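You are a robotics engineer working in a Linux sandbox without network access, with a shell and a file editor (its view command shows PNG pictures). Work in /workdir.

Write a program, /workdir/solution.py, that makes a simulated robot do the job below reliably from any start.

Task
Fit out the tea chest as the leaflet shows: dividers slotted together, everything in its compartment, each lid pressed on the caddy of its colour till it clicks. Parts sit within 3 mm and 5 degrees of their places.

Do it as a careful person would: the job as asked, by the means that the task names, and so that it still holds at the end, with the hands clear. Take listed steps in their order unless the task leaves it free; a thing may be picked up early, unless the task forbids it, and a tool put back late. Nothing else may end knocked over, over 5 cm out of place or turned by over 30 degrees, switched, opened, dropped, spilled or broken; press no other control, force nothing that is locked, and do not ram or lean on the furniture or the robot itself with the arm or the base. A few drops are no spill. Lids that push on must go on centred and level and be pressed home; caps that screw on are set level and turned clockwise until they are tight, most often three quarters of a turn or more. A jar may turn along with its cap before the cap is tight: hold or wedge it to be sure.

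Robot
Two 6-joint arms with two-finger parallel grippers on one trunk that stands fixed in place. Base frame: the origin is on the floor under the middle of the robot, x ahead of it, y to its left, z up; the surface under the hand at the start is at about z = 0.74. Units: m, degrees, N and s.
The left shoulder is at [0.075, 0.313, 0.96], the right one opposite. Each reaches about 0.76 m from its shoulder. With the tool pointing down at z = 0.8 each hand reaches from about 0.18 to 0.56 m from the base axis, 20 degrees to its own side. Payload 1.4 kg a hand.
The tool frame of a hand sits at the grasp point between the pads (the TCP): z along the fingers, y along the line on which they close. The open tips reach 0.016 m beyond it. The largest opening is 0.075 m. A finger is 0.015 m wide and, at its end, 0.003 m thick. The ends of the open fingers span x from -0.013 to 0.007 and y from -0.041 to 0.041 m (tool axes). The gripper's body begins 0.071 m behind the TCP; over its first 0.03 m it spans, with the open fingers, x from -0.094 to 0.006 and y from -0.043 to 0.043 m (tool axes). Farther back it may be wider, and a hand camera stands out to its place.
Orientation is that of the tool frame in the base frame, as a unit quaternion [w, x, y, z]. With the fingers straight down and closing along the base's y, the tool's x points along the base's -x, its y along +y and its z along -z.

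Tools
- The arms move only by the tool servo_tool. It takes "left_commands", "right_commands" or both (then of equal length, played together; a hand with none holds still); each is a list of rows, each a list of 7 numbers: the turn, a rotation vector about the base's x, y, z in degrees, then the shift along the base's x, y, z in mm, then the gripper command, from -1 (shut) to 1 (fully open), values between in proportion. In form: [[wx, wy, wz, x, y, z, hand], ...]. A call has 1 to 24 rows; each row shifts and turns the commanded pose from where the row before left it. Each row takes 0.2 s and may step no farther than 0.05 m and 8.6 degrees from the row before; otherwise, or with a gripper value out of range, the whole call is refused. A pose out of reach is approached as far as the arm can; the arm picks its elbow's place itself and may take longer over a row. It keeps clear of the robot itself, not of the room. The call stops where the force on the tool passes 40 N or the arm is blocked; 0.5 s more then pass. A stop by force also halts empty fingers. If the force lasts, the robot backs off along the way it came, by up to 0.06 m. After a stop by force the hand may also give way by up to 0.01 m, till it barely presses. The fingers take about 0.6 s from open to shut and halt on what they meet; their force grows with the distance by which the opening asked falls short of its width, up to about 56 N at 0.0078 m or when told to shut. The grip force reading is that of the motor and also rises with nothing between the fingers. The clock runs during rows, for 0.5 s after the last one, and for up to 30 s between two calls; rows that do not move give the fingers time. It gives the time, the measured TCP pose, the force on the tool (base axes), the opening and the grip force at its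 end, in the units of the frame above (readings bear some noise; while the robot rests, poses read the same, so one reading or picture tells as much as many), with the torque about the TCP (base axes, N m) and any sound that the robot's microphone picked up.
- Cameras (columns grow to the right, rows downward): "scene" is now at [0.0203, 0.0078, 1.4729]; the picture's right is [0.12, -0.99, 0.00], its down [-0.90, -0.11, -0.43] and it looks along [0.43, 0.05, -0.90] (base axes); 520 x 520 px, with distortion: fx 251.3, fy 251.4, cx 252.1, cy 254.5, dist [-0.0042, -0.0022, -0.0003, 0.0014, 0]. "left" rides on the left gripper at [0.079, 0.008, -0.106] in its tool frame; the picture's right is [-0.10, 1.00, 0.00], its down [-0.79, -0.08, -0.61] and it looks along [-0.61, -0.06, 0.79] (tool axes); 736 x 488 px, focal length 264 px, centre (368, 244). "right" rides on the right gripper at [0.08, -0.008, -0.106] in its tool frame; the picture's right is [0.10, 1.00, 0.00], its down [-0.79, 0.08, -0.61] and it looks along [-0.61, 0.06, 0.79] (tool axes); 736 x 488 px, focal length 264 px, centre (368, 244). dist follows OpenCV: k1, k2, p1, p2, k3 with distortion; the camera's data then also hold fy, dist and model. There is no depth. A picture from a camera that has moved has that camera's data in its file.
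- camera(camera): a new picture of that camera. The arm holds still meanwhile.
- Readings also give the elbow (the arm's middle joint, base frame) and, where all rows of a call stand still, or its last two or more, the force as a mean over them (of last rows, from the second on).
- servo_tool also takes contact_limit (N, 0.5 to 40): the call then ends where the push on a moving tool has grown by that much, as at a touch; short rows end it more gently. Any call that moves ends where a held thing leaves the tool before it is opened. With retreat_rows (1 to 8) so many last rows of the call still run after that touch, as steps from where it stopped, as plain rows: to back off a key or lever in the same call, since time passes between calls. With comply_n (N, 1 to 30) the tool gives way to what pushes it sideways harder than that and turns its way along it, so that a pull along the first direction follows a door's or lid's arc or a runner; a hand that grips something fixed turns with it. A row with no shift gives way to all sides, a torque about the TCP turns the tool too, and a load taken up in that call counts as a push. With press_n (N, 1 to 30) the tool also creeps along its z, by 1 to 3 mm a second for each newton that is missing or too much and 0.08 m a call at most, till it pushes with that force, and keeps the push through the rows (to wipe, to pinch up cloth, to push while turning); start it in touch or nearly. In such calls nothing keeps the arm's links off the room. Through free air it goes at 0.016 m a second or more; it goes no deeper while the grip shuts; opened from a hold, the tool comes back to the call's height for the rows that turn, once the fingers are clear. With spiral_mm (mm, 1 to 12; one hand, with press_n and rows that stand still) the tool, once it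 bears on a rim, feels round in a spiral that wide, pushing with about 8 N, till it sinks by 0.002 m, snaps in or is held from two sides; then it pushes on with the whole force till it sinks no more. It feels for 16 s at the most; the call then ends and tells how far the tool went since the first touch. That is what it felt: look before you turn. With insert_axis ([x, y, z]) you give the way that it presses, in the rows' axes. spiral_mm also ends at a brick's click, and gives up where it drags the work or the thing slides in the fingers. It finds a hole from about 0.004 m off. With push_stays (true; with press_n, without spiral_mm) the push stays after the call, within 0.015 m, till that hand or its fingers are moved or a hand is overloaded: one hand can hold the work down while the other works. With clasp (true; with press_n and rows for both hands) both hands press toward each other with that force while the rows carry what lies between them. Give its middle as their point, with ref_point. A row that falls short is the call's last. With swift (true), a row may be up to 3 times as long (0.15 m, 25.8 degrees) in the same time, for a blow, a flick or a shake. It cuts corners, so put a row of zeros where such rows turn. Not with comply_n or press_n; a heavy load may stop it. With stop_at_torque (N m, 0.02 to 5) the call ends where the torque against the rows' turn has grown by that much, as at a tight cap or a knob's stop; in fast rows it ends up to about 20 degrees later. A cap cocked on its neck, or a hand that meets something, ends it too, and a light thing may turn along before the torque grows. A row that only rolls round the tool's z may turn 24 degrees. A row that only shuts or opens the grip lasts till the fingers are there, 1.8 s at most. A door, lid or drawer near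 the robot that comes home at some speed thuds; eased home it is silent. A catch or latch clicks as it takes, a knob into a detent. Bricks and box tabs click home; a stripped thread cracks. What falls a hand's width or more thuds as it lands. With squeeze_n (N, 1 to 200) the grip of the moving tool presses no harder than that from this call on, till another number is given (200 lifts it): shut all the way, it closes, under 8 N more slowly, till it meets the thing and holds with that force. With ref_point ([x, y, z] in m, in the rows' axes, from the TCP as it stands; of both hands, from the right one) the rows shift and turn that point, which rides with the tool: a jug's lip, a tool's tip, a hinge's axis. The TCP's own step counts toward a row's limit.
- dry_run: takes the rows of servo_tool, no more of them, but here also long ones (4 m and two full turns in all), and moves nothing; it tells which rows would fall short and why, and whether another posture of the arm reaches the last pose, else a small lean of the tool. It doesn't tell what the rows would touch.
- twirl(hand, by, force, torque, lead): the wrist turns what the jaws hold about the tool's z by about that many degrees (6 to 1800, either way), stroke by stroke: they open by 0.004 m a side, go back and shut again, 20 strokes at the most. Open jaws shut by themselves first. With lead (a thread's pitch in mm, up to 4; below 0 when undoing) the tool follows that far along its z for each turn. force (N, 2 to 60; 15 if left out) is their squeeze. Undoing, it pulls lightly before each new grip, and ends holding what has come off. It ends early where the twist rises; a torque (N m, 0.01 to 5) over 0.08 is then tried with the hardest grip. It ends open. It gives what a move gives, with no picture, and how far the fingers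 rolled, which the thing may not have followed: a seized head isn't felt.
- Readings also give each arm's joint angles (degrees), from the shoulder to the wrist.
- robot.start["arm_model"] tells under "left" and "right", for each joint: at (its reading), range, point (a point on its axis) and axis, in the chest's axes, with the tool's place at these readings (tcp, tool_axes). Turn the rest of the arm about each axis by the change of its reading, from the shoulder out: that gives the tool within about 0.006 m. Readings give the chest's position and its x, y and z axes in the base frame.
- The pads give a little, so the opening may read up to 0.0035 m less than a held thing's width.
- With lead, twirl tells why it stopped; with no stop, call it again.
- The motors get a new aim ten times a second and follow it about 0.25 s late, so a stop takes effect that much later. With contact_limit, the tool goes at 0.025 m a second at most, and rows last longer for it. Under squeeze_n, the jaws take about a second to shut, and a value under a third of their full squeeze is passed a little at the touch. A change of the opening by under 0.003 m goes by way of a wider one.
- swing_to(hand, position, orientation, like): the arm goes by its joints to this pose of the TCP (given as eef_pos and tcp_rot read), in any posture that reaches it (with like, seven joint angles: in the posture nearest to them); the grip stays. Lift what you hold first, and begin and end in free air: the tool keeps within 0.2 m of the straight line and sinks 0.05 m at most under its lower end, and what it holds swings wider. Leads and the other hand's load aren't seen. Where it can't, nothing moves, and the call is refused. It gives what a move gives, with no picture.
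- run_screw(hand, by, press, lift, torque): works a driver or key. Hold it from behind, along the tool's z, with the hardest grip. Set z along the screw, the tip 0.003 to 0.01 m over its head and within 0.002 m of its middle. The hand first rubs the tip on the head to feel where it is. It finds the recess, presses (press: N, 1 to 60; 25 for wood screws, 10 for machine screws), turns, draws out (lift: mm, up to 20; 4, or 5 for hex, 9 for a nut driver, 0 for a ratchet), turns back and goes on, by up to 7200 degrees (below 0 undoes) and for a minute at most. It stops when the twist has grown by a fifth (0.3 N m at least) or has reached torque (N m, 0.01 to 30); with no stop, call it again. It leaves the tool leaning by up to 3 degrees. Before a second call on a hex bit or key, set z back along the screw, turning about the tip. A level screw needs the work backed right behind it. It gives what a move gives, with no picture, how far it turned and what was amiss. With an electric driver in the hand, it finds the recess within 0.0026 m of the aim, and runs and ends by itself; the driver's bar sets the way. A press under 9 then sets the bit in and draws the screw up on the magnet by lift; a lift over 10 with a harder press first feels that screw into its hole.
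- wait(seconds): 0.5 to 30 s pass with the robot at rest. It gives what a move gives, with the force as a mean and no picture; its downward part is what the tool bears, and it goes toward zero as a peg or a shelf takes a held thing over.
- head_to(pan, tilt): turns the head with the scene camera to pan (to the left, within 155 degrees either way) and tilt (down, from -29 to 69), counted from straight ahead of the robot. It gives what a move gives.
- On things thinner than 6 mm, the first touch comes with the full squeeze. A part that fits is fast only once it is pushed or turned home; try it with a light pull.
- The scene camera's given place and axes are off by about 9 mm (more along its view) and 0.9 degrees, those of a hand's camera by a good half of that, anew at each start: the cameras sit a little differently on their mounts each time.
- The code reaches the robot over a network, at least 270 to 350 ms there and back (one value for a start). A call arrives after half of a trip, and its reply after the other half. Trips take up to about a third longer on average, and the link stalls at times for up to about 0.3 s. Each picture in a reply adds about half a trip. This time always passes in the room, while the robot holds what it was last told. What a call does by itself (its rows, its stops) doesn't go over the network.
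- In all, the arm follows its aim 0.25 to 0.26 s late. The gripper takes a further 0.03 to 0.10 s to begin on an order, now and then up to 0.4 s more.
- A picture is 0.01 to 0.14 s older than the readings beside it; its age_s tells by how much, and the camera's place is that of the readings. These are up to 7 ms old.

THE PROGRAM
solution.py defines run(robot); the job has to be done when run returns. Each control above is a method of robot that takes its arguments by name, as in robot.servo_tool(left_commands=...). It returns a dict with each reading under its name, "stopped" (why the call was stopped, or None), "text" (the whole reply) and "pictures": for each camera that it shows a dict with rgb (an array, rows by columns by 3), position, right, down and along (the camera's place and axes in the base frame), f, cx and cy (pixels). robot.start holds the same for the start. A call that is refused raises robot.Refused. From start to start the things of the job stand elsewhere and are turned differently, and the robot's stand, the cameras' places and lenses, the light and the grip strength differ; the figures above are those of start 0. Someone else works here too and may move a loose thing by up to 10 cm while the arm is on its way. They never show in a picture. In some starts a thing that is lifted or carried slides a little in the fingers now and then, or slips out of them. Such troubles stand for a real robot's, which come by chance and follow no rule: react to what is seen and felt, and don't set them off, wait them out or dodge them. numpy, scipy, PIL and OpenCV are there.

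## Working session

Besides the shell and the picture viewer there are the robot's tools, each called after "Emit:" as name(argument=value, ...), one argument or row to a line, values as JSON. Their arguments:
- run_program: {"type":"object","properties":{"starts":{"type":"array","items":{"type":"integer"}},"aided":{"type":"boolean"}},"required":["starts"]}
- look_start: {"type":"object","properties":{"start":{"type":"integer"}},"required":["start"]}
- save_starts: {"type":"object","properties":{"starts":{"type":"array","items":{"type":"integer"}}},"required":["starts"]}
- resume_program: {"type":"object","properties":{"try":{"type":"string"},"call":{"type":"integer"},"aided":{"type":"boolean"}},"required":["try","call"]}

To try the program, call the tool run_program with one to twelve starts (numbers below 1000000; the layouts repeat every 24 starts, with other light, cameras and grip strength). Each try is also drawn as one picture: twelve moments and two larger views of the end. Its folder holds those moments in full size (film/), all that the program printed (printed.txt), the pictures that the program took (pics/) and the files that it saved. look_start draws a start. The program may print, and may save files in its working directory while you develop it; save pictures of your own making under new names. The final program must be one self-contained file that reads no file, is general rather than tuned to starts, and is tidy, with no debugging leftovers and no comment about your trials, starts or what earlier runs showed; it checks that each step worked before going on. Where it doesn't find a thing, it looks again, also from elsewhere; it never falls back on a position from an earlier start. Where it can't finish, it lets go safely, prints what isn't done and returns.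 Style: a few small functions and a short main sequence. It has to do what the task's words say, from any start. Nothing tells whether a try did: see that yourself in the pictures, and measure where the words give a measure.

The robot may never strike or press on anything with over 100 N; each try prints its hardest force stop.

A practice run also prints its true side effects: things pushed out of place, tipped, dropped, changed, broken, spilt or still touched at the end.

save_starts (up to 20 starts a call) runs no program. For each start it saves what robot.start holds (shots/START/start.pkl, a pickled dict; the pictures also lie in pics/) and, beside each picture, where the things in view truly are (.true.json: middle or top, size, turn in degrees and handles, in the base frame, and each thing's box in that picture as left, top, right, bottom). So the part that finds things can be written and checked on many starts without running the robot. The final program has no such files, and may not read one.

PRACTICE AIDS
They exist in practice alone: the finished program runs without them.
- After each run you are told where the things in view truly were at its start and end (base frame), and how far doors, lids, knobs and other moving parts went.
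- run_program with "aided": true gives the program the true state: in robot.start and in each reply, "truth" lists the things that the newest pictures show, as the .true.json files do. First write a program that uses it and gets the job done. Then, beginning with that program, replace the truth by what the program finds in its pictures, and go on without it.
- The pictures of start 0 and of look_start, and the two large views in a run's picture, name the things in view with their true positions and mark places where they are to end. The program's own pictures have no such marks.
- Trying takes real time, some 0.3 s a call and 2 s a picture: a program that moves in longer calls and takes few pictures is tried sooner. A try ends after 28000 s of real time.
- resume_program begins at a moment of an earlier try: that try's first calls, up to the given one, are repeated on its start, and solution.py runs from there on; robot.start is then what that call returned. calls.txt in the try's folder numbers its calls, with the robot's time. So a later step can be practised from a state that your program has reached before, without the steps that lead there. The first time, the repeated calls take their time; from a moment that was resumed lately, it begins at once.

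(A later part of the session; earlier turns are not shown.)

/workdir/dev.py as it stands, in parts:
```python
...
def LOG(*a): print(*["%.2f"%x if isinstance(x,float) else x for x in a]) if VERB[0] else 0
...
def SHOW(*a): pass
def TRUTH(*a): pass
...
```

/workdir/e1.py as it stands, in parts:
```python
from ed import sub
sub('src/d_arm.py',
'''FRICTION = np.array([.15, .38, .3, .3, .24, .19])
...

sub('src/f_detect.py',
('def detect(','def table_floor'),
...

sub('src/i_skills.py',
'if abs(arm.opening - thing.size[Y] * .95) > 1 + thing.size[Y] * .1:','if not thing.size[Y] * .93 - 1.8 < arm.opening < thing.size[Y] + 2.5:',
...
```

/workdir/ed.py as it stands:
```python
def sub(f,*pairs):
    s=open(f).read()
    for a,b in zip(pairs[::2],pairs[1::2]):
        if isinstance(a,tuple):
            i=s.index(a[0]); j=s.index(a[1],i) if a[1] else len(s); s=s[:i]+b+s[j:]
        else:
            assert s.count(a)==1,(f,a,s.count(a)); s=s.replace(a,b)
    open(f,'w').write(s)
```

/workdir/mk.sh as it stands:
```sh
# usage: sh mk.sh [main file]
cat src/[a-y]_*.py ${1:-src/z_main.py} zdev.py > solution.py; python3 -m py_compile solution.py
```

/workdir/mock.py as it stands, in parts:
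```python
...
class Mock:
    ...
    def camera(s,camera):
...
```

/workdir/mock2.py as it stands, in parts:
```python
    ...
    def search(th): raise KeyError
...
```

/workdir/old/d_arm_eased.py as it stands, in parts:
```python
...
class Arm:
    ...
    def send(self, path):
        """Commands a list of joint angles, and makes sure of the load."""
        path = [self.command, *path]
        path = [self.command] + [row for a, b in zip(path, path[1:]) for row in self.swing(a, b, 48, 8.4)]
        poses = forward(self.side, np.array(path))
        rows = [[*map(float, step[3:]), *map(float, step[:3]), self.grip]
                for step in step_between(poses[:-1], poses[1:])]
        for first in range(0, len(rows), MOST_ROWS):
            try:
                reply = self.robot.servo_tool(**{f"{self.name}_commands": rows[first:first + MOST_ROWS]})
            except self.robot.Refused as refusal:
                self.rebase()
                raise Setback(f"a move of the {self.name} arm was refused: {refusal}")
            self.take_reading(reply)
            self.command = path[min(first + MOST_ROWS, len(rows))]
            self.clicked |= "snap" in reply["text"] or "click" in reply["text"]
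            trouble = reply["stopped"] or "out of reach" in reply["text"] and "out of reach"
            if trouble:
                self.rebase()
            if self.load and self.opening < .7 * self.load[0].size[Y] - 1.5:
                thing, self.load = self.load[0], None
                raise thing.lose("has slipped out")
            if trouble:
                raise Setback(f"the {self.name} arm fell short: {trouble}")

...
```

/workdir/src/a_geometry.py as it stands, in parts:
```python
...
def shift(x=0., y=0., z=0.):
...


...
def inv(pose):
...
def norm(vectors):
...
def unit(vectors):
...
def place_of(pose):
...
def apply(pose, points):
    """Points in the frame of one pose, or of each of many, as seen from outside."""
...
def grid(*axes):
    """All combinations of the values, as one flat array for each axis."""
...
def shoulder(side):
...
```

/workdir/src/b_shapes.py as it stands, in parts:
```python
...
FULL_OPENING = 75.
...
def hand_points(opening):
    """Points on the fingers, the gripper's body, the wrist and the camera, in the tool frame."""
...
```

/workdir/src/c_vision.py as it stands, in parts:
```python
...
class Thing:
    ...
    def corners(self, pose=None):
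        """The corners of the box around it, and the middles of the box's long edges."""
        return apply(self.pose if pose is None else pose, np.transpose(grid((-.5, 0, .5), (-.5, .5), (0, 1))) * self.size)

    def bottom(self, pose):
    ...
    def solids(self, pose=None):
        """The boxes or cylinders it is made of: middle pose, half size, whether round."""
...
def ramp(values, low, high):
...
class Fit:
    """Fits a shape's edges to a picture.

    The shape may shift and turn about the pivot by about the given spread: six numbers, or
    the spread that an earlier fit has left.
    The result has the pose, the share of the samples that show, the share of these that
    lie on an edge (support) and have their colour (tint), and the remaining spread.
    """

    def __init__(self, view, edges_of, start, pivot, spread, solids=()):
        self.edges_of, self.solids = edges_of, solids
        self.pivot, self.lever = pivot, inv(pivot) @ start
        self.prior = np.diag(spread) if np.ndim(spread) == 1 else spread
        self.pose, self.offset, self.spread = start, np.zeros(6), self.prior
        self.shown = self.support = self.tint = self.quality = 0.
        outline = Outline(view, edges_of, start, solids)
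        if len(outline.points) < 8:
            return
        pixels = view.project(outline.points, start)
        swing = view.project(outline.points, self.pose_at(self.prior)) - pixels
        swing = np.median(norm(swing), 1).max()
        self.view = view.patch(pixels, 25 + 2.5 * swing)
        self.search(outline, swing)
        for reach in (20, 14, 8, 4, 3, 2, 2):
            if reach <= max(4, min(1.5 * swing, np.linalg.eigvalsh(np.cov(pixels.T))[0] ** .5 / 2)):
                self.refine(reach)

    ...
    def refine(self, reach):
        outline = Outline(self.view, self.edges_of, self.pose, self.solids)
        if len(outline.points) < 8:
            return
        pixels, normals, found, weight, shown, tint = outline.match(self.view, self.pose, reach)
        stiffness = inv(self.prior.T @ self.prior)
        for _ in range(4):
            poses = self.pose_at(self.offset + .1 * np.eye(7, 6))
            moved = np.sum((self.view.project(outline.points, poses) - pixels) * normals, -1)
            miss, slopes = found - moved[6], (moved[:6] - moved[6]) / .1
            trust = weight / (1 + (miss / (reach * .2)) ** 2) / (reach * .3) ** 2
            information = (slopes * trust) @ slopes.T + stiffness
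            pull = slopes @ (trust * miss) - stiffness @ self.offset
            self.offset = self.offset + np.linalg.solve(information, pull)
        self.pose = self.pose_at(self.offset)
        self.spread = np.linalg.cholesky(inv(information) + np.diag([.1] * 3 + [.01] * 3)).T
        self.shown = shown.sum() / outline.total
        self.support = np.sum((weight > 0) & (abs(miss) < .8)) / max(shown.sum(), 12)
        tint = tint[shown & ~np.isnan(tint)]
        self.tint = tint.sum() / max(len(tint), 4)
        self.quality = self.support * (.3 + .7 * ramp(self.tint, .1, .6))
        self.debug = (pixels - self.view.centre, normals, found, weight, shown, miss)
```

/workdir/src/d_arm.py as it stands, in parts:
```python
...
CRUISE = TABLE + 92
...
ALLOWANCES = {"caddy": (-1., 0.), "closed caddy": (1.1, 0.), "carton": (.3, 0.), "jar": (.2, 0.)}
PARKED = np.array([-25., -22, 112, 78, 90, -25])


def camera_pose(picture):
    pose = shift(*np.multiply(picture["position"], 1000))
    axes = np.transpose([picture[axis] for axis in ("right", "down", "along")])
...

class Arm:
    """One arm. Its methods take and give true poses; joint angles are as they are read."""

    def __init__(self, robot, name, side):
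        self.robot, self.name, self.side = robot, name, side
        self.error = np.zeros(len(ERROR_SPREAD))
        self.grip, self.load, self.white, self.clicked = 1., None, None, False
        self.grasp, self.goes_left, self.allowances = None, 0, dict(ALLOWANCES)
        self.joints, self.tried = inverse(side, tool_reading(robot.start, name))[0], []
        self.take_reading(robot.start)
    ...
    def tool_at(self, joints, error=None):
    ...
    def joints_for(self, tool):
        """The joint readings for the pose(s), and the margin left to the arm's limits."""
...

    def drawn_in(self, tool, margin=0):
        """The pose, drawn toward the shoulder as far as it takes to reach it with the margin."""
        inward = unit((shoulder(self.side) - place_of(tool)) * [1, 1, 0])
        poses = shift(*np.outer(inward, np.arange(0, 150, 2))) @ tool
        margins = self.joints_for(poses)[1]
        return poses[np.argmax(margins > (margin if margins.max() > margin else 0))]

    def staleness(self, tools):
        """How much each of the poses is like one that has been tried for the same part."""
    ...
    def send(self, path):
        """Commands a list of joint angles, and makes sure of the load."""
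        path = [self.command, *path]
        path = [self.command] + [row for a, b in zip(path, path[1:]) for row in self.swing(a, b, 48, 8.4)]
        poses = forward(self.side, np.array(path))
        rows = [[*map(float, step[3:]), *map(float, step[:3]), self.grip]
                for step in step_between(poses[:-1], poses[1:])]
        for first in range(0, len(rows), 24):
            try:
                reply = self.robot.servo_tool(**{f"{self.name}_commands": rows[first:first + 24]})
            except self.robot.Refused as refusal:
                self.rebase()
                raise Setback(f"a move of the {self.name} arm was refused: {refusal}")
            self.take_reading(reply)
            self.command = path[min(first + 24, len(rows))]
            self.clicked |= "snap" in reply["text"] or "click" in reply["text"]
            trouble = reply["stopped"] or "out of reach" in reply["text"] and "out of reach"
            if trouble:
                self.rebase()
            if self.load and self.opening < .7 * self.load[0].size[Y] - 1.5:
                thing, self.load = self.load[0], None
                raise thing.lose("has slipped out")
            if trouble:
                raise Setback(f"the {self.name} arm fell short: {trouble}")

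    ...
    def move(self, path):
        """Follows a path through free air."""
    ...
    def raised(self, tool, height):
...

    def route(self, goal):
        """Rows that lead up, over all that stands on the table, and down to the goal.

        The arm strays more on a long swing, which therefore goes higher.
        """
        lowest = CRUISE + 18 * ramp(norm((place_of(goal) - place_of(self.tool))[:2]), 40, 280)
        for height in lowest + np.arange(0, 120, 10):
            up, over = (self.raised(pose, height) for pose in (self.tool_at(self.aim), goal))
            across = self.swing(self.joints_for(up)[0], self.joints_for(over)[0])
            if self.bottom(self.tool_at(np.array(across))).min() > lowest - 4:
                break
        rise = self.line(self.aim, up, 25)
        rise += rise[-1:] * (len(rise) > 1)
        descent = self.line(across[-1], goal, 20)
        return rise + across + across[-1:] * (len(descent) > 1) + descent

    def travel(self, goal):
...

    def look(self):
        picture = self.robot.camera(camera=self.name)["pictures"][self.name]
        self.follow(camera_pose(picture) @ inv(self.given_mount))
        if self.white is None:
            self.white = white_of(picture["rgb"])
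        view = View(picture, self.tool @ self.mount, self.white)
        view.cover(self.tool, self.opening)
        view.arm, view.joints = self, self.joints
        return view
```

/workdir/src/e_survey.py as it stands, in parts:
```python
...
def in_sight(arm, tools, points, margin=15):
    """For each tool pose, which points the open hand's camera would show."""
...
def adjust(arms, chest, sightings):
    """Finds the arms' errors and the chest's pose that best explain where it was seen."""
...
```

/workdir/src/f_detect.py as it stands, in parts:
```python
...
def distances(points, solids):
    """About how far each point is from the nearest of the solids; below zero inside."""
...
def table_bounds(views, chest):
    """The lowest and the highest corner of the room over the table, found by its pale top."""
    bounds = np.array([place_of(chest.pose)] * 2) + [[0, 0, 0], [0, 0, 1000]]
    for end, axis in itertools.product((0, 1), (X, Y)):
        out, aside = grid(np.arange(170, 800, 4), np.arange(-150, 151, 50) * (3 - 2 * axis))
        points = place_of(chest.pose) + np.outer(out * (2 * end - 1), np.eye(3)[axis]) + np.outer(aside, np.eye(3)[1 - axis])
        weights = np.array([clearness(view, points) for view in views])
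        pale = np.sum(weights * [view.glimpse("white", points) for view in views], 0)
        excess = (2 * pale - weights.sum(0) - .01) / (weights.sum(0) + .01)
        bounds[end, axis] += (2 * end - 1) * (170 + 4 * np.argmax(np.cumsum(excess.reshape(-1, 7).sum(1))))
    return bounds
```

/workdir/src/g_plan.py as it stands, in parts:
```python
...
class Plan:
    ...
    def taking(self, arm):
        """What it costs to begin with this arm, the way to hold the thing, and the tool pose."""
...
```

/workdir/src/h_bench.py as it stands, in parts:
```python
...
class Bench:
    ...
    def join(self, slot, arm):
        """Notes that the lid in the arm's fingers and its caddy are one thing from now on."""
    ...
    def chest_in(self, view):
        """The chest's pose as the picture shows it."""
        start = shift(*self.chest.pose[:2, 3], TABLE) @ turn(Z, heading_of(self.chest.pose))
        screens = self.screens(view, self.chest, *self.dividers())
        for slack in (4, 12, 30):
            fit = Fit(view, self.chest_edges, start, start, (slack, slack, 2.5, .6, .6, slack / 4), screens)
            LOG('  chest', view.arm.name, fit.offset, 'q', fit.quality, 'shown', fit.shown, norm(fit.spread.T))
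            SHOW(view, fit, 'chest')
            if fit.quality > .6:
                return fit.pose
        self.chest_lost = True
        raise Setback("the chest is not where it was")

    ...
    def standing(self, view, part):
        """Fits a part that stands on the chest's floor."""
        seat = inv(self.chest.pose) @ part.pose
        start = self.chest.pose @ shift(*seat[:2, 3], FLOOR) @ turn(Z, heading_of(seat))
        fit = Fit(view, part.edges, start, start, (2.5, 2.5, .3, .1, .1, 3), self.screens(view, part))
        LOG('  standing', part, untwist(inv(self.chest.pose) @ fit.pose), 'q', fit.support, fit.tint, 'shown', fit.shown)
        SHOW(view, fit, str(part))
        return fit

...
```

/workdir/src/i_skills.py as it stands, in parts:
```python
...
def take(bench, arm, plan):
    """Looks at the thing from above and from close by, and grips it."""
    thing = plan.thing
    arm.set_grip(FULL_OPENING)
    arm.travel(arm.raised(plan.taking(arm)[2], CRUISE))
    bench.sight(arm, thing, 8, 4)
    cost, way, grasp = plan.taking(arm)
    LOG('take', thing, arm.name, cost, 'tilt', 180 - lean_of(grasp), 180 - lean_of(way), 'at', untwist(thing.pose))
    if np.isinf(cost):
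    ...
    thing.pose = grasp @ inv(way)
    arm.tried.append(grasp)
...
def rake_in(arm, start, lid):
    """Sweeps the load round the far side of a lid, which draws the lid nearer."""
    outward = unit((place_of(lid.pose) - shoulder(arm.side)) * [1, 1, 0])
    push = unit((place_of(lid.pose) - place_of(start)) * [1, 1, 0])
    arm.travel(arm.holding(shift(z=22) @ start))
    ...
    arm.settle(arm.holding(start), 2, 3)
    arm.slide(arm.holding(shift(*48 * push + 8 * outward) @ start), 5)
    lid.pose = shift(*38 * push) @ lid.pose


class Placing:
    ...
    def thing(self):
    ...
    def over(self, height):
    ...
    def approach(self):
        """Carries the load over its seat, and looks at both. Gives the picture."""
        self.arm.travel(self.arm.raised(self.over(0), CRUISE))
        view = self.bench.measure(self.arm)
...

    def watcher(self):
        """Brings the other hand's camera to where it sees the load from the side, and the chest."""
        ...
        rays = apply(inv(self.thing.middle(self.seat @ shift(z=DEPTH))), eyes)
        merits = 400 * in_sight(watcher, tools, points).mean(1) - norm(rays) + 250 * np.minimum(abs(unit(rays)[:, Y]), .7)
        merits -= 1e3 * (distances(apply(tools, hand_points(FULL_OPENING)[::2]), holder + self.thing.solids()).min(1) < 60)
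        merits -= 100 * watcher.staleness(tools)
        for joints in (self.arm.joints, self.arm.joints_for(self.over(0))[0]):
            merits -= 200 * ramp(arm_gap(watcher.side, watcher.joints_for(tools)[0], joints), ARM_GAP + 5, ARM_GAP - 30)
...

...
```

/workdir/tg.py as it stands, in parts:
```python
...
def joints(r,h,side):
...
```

```bash
cd /workdir && python3 - <<'E'
from ed import sub
sub('src/d_arm.py',
'PARKED = np.array([-25., -22, 112, 78, 90, -25])\n',
'PARKED = np.array([-25., -22, 112, 78, 90, -25])\n# With its elbow bent by less than this, an arm may rock for a while after a move.\nSTRETCHED = 50.\nMOST_ROWS = 24\n',
'range(0, len(rows), 24)', 'range(0, len(rows), MOST_ROWS)',
'rows[first:first + 24]', 'rows[first:first + MOST_ROWS]',
'path[min(first + 24, len(rows))]', 'path[min(first + MOST_ROWS, len(rows))]',
'class Arm:\n', '''def sway(*pictures):
    """By how many pixels the scene beyond the fingers has shifted between two pictures."""
    return norm(np.array(cv2.phaseCorrelate(*(picture["rgb"][:200].mean(2) for picture in pictures))[0]))


class Arm:
''',
'''    def drawn_in(self, tool, margin=0):
        """The pose, drawn toward the shoulder as far as it takes to reach it with the margin."""
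        inward = unit((shoulder(self.side) - place_of(tool)) * [1, 1, 0])
        poses = shift(*np.outer(inward, np.arange(0, 150, 2))) @ tool
''','''    def inward(self, pose):
        """The level direction from the pose to the shoulder."""
        return unit((shoulder(self.side) - place_of(pose)) * [1, 1, 0])

    def drawn_in(self, tool, margin=0):
        """The pose, drawn toward the shoulder as far as it takes to reach it with the margin."""
        poses = shift(*np.outer(self.inward(tool), np.arange(0, 150, 2))) @ tool
''',
'''    def route(self, goal):
''','''    def lookout(self, tool, height=CRUISE):
        """A pose over the given one in which the arm is not at full stretch."""
        tool = self.raised(tool, height)
        return shift(*self.inward(tool) * 12 * ramp(self.joints_for(tool)[0][2], 42, 26)) @ tool

    def route(self, goal):
''',
'up, over = (self.raised(pose, height) for pose in (self.tool_at(self.aim), goal))',
'up, over = self.raised(self.tool_at(self.aim), height), self.lookout(goal, height)',
'''    def look(self):
        picture = self.robot.camera(camera=self.name)["pictures"][self.name]
''','''    def picture(self):
        """A picture from the hand's camera, taken when the arm does not rock."""
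        pictures = []
        while len(pictures) < (6 if self.joints[2] < STRETCHED else 1):
            pictures.append(self.robot.camera(camera=self.name)["pictures"][self.name])
            if len(pictures) > 1 and sway(*pictures[-2:]) < 1.5:
                break
        if len(pictures) > 2: LOG('ROCK', self.name, self.joints, [round(sway(a, b), 1) for a, b in zip(pictures, pictures[1:])])
        return pictures[-1]

    def look(self):
        picture = self.picture()
''')
sub('src/i_skills.py',
'arm.travel(arm.raised(plan.taking(arm)[2], CRUISE))','arm.travel(arm.lookout(plan.taking(arm)[2]))',
'self.arm.travel(self.arm.raised(self.over(0), CRUISE))','self.arm.travel(self.arm.lookout(self.over(0)))',
'''    outward = unit((place_of(lid.pose) - shoulder(arm.side)) * [1, 1, 0])
''','',
'shift(*48 * push + 8 * outward)','shift(*48 * push - 8 * arm.inward(lid.pose))')
E
cat src/e_survey.py; grep -n "def look\|camera" mock2.py mock.py | head
```

```text
# ---------------------------------------------------------------- getting to know the place

def find_chest(robot):
    """The chest, roughly, as the scene camera sees it."""
    picture = robot.camera(camera="scene")["pictures"]["scene"]
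    view = View(picture, camera_pose(picture), white_of(picture["rgb"])).patch()
    chest = Thing("chest", "brown")
    fits = [Fit(view, chest.edges, start, start, (60, 60, 8, 1, 1, 5))
            for start in shift(*grid((430, 570), (-150, 0, 150)), TABLE)]
    best = max(fits, key=lambda fit: fit.quality)
    LOG('scene chest', untwist(best.pose), best.quality)
    if best.quality < .4:
        raise Setback("the chest is not to be seen")
    chest.pose = shift(*best.pose[:2, 3], TABLE) @ turn(Z, heading_of(best.pose))
    return chest


def vantages(arm, chest, lowest=CRUISE + 10):
    """Many tool poses that the arm reaches, well above the table and short of the leaflet."""
    bearing, out, height, aim, tilt, roll = RANDOM.uniform(
        (-75, 200, lowest + 15, -100, -20, -15), (40, 600, 1030, 100, 50, 15), (6000, 6)).T
    tools = (shift(*shoulder(arm.side)[:2], height) @ turn(Z, arm.side * bearing) @ shift(x=out)
             @ pointing(aim, tilt) @ turn(X, roll))
    tools = tools[arm.joints_for(tools)[1] > 6]
    points = apply(tools, hand_points(FULL_OPENING)[::3])
    middle = place_of(chest.pose)
    return tools[(points[..., Z].min(1) > lowest) & (points[..., X].min(1) > 150)
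                 & (points[..., X].max(1) < middle[X] + 130)
                 & (abs(points[..., Y] - middle[Y]).max(1) < 530)
                 & ((points[..., Y] * arm.side).min(1) > -150)]


def in_sight(arm, tools, points, margin=15):
    """For each tool pose, which points the open hand's camera would show."""
    picture = arm.robot.start["pictures"][arm.name]
    view = View(picture, np.eye(4), 1.)
    view.cover(inv(arm.mount), FULL_OPENING, 2 * margin)
    view.covered[:margin] = view.covered[:, :margin] = view.covered[:, -margin:] = 255
    return view.shows(view.project(points, inv(tools @ arm.mount)))


def find_fingers(arm, view):
    """Sets the camera's place on the hand by the look of the fingers."""
    start = view.pose @ inv(arm.given_mount)
    fit = Fit(view.uncovered(), lambda eye: finger_edges(arm.opening), start, view.pose, (5, 5, 6, .4, .4, .4))
    LOG('fingers', arm.name, fit.offset, fit.support)
    return fit.support, inv(fit.pose) @ view.pose


def adjust(arms, chest, sightings):
    """Finds the arms' errors and the chest's pose that best explain where it was seen."""
    size = len(ERROR_SPREAD)
    first = np.array([*chest.pose[:2, 3], heading_of(chest.pose)])

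    def unpack(values):
        x, y, heading = first + values[-3:]
        return values[:-3].reshape(-1, size), shift(x, y, TABLE) @ turn(Z, heading)

    def misses(values):
        errors, pose = unpack(values)
        result = [(errors / ERROR_SPREAD).ravel(), values[-3:] / [30, 30, 5]]
        for arm, error in zip(arms, errors):
            if sightings[arm]:
                joints, seen = map(np.array, zip(*sightings[arm]))
                miss = untwist(inv(arm.tool_at(joints, error)) @ pose @ inv(arm.mount @ seen))
                miss = miss / [1.5, 1.5, 1.5, .3, .3, .3]
                result.append((miss / (1 + (miss / 3) ** 2) ** .25).ravel())
        return np.concatenate(result)

    solution = least_squares(misses, np.concatenate([arm.error for arm in arms] + [np.zeros(3)]))
    errors, chest.pose = unpack(solution.x)
    for arm, error in zip(arms, errors):
        arm.error = error
    return np.sqrt(np.mean(solution.fun[2 * size + 3:] ** 2))


def calibrate(arms, chest):
    """Shows each hand's camera the chest from several postures. Returns the pictures."""
    sightings, views = {arm: [] for arm in arms}, []
    corners = np.transpose(grid((-65, 0, 65), (-149, -75, 0, 75, 149), (0, 45)))
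    for arm in arms:
        visited, mounts = [], []
        while len(sightings[arm]) < 6 and len(visited) < 10:
            tools = vantages(arm, chest, CRUISE + (10 if len(sightings[arm]) > 1 else 40))
            shown = in_sight(arm, tools, apply(chest.pose, corners), 25).mean(1)
            distance = norm(place_of(tools @ arm.mount) - place_of(chest.pose))
            joints = arm.joints_for(tools)[0]
            novelty = np.min([norm((joints - other) * [2, 2, 2, 1.5, 1, .5])
                              for other in visited or [joints]], 0)
            choice = np.argmax(np.minimum(novelty, 110) + 500 * shown - np.maximum(distance, 300) * .8)
            visited.append(joints[choice])
            arm.travel(tools[choice])
            view = arm.look()
            mounts.append(find_fingers(arm, view))
            arm.mount = max(mounts, key=lambda mount: mount[0])[1]
            view.pose = arm.tool @ arm.mount
            view.cover(arm.tool, arm.opening)
            turns = 4.5 if len(sightings[arm]) < 2 else 2
            fit = Fit(view, chest.edges, chest.pose, view.pose, (12, 12, 12, turns, turns, turns))
            fit = Fit(view, chest.edges, fit.pose, fit.pose, (6, 6, 10, 3, 3, 3))
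            views.append(view)
            if fit.quality > .7 and fit.shown > .6:
                sightings[arm].append((arm.joints, inv(view.pose) @ fit.pose))
                misfit = adjust(arms, chest, sightings)
                LOG('calib', arm.name, shown[choice], distance[choice], fit.quality, fit.shown, 'misfit', misfit)
        LOG('error', arm.name, arm.error, place_of(arm.mount) - place_of(arm.given_mount), untwist(chest.pose))
        if len(sightings[arm]) < 4:
            raise Setback(f"the {arm.name} camera does not make out the chest")
        arm.park()
    for view in views:
        view.pose = view.arm.tool_at(view.joints) @ view.arm.mount
    return views


def survey(arms, chest, spots, views=()):
    """Takes pictures until each of the spots has been seen twice from near by."""
    def coverage(arm, tools):
        rays = place_of(tools @ arm.mount)[:, None] - spots
        steepness = unit(rays)[..., Z]
        return (in_sight(arm, tools, spots) * ramp(norm(rays), 520, 340)
                * ramp(steepness, .4, .65) * ramp(steepness, 1.02, .94))

    views = list(views)
    wanted = np.full(len(spots), 1.7)
    for view in views:
        wanted -= coverage(view.arm, view.arm.tool_at(view.joints[None]))[0]
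    for arm in arms:
        own = (spots[:, Y] - chest.pose[Y, 3] / 2) * arm.side > 0
        if not own.any():
            continue
        tools = vantages(arm, chest)
        offered = coverage(arm, tools) * own
        for _ in range(6):
            gain = np.minimum(offered, np.maximum(wanted, 0)).sum(1) - norm(arm.joints_for(tools)[0] - arm.joints) * 2e-4 * own.sum()
            choice = np.argmax(gain)
            LOG('survey', arm.name, gain[choice], np.maximum(wanted, 0)[own].sum())
            if gain[choice] < .015 * own.sum():
                break
            arm.travel(tools[choice])
            views.append(arm.look())
            wanted -= coverage(arm, tools[choice:choice + 1])[0]
            offered[norm(place_of(tools) - place_of(tools[choice])) < 50] = 0
        arm.park()
    return views


def table_spots(chest):
    x, y = grid(np.arange(-215, 300, 35), np.arange(-525, 526, 35))
    spots = np.stack([x, y, np.full(len(x), 30)], 1)
    return spots[(x < 200) | (abs(y) > 190)] + place_of(chest.pose)
mock.py:7:        s.mount={n:inv(s.pose(n,start))@camera_pose(start['pictures'][n]) for n in('left','right')}
mock.py:21:    def camera(s,camera):
mock.py:22:        s.pics+=1; p=dict(s.start['pictures'][camera])
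mock.py:23:        if camera!='scene': T=s.pose(camera)@s.mount[camera]; p.update(position=place_of(T)/1000,right=T[:3,0],down=T[:3,1],along=T[:3,2])
mock.py:24:        return dict(s.r,pictures={camera:p})
```

```bash
cd /workdir && python3 - <<'E'
from ed import sub
sub('src/e_survey.py','    return np.sqrt(np.mean(solution.fun[2 * size + 3:] ** 2))\n','',
'misfit = adjust(arms','adjust(arms',", fit.shown, 'misfit', misfit)",", fit.shown)")
E
cat > fin.py <<'E'
import glob,re,ast,sys
src=''.join(open(f).read() for f in sorted(glob.glob('src/*.py')))
lines=[l for l in src.split('\n') if not re.search(r'\b(LOG|SHOW|TRUTH)\(|self\.debug|self\.reply',l)]
out='\n'.join(lines).rstrip('\n')+'\n'
tree=ast.parse(out)
words=re.findall(r'[A-Za-z_]\w*',re.sub(r'#.*','',out))
from collections import Counter
C=Counter(words)
for n in ast.walk(tree):
    if isinstance(n,(ast.FunctionDef,ast.ClassDef)) and C[n.name]<2 and not n.name.startswith('__') and n.name!='run': print('unused',n.name)
    if isinstance(n,ast.Name) and isinstance(n.ctx,ast.Store) and C[n.id]<2: print('unused',n.id)
    if isinstance(n,ast.FunctionDef):
        st={x.id for x in ast.walk(n) if isinstance(x,ast.Name) and isinstance(x.ctx,ast.Store)}|{a.arg for a in n.args.args}
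        ld={x.id for x in ast.walk(n) if isinstance(x,ast.Name) and isinstance(x.ctx,ast.Load)}
        if st-ld-{'_','self'}: print('unused local',n.name,st-ld-{'_','self'})
S={n.attr for n in ast.walk(tree) if isinstance(n,ast.Attribute) and isinstance(n.ctx,ast.Store)}; L={n.attr for n in ast.walk(tree) if isinstance(n,ast.Attribute) and isinstance(n.ctx,ast.Load)}
print('unread attrs',S-L,'lines',out.count('\n'),'long',[i+1 for i,l in enumerate(lines) if len(l)>120])
open(sys.argv[1] if len(sys.argv)>1 else 'final.py','w').write(out)
E
python3 fin.py; sh mk.sh; timeout 200 python3 mock2.py 4 20 2>&1 | tail
```

```text
unread attrs {'spread'} lines 2059 long [382, 1088, 1273, 1810, 1811]
Setback: no yellow lid is within reach.
Setback: no red lid is within reach.
4 [514. -67.] wolo:l29(51@-60)>29(27) wosh:r39(13)>39(53) wosh:l34(23)>34(28) wosh:l24(35)>24(37) wosh:l14(47)>14(33) grca:r39(21)>39(52) yeca:r24(62)>24(26) reca:r24(29)>24(44) blca:r19(29)>19(38) puca:r19(28)>19(40) grcl:l4(33)>4(38),r69(32)>69(27),r53(9)>53(44),l24(57)>24(41) **yeli: **reli: blcl:r14(39)>14(27) pucl:r14(36)>14(31) pica:l29(64)>29(28) amja:l29(32)>29(49),r14(40)>14(45) whja:r29(48)>29(64) whja:l24(35)>24(48) amja:l49(28)>49(50),l14(37)>14(35) calls 266 pics 167 rows 1998 cpu 16
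20 [564. -17.] wolo:l29(45@-116)>29(15) wosh:l44(25)>44(21) wosh:l34(36)>34(30) wosh:l24(48)>24(30) wosh:l19(56)>19(39) grca:r9(50)>9(35),l29(68)>29(42) yeca:r39(39)>39(25) reca:r39(21)>39(46) blca:r59(22)>59(48),r29(41)>29(32) puca:r24(52)>24(28) grcl:r14(37)>14(41),l29(61)>29(35) yecl:r39(25)>39(21) recl:r34(37)>34(27) blcl:r29(49)>29(28) pucl:r29(63)>29(43) pica:l29(61)>29(26) amja:l19(40)>19(49),r19(53)>19(43) whja:l34(32)>34(28) whja:l59(14)>59(38),r29(68)>29(26) amja:l54(25)>54(46),l19(45)>19(39) calls 299 pics 203 rows 2177 cpu 14
```

```bash
cd /workdir && sed -i 's/, norm(fit.spread.T))/)/' src/h_bench.py && python3 - <<'E'
from ed import sub
sub('src/c_vision.py',
'''    The shape may shift and turn about the pivot by about the given spread: six numbers, or
    the spread that an earlier fit has left.
    The result has the pose, the share of the samples that show, the share of these that
    lie on an edge (support) and have their colour (tint), and the remaining spread.
''','''    The shape may shift and turn about the pivot by about the six numbers of the spread.
    The result has the pose, the share of the samples that show, and the share of these that
    lie on an edge (support) and have their colour (tint).
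''',
'''        self.prior = np.diag(spread) if np.ndim(spread) == 1 else spread
        self.pose, self.offset, self.spread = start, np.zeros(6), self.prior
''','''        self.pose, self.offset, self.prior = start, np.zeros(6), np.diag(spread)
''',
'''        self.spread = np.linalg.cholesky(inv(information) + np.diag([.1] * 3 + [.01] * 3)).T
''','',
'''        return apply(self.pose if pose is None else pose, np.transpose(grid((-.5, 0, .5), (-.5, .5), (0, 1))) * self.size)
''','''        points = np.transpose(grid((-.5, 0, .5), (-.5, .5), (0, 1))) * self.size
        return apply(self.pose if pose is None else pose, points)
''')
sub('src/e_survey.py',
'''            gain = np.minimum(offered, np.maximum(wanted, 0)).sum(1) - norm(arm.joints_for(tools)[0] - arm.joints) * 2e-4 * own.sum()
''','''            effort = norm(arm.joints_for(tools)[0] - arm.joints) * 2e-4 * own.sum()
            gain = np.minimum(offered, np.maximum(wanted, 0)).sum(1) - effort
''')
sub('src/f_detect.py',
'''        points = place_of(chest.pose) + np.outer(out * (2 * end - 1), np.eye(3)[axis]) + np.outer(aside, np.eye(3)[1 - axis])
''','''        points = place_of(chest.pose) + np.transpose([out * (2 * end - 1), aside]) @ np.eye(3)[[axis, 1 - axis]]
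''')
sub('src/i_skills.py',
'''        merits = 400 * in_sight(watcher, tools, points).mean(1) - norm(rays) + 250 * np.minimum(abs(unit(rays)[:, Y]), .7)
        merits -= 1e3 * (distances(apply(tools, hand_points(FULL_OPENING)[::2]), holder + self.thing.solids()).min(1) < 60)
        merits -= 100 * watcher.staleness(tools)
''','''        room = distances(apply(tools, hand_points(FULL_OPENING)[::2]), holder + self.thing.solids()).min(1)
        merits = 400 * in_sight(watcher, tools, points).mean(1) + 250 * np.minimum(abs(unit(rays)[:, Y]), .7)
        merits -= norm(rays) + 1e3 * (room < 60) + 100 * watcher.staleness(tools)
''')
E
grep -n "spread" src/*.py | grep LOG; python3 fin.py; sh mk.sh; timeout 200 python3 mock2.py 3 2>&1 | tail -3; python3 - <<'E'
import numpy as np
out,aside=np.arange(3.),np.arange(3.)*2+1
for axis in (0,1): print(np.allclose(np.outer(out,np.eye(3)[axis])+np.outer(aside,np.eye(3)[1-axis]), np.transpose([out,aside])@np.eye(3)[[axis,1-axis]]))
E
```

```text
unread attrs set() lines 2058 long []
Setback: no purple lid is within reach.
Setback: no white jar is within reach.
3 [514.  33.] wolo:l24(64@-3)>24(32) wosh:l24(34)>24(29) wosh:l14(46)>14(30) wosh:l9(54)>9(30) wosh:l9(53)>9(36) grca:r24(36)>24(63),l19(60)>19(44) yeca:r39(56)>39(38) reca:r29(67)>29(28) blca:r64(24)>64(31),r24(55)>24(32) puca:r19(27)>19(35) grcl:r4(48)>4(41),l14(51)>14(29) yecl:r39(46)>39(34) recl:r29(49)>29(24) blcl:r24(64)>24(31) **puli: pica:l39(22)>39(61) amja:l29(67)>29(41) whja:l29(66)>29(57) **whja: amja:l14(50)>14(43) calls 244 pics 163 rows 1817 cpu 11
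True
True
```

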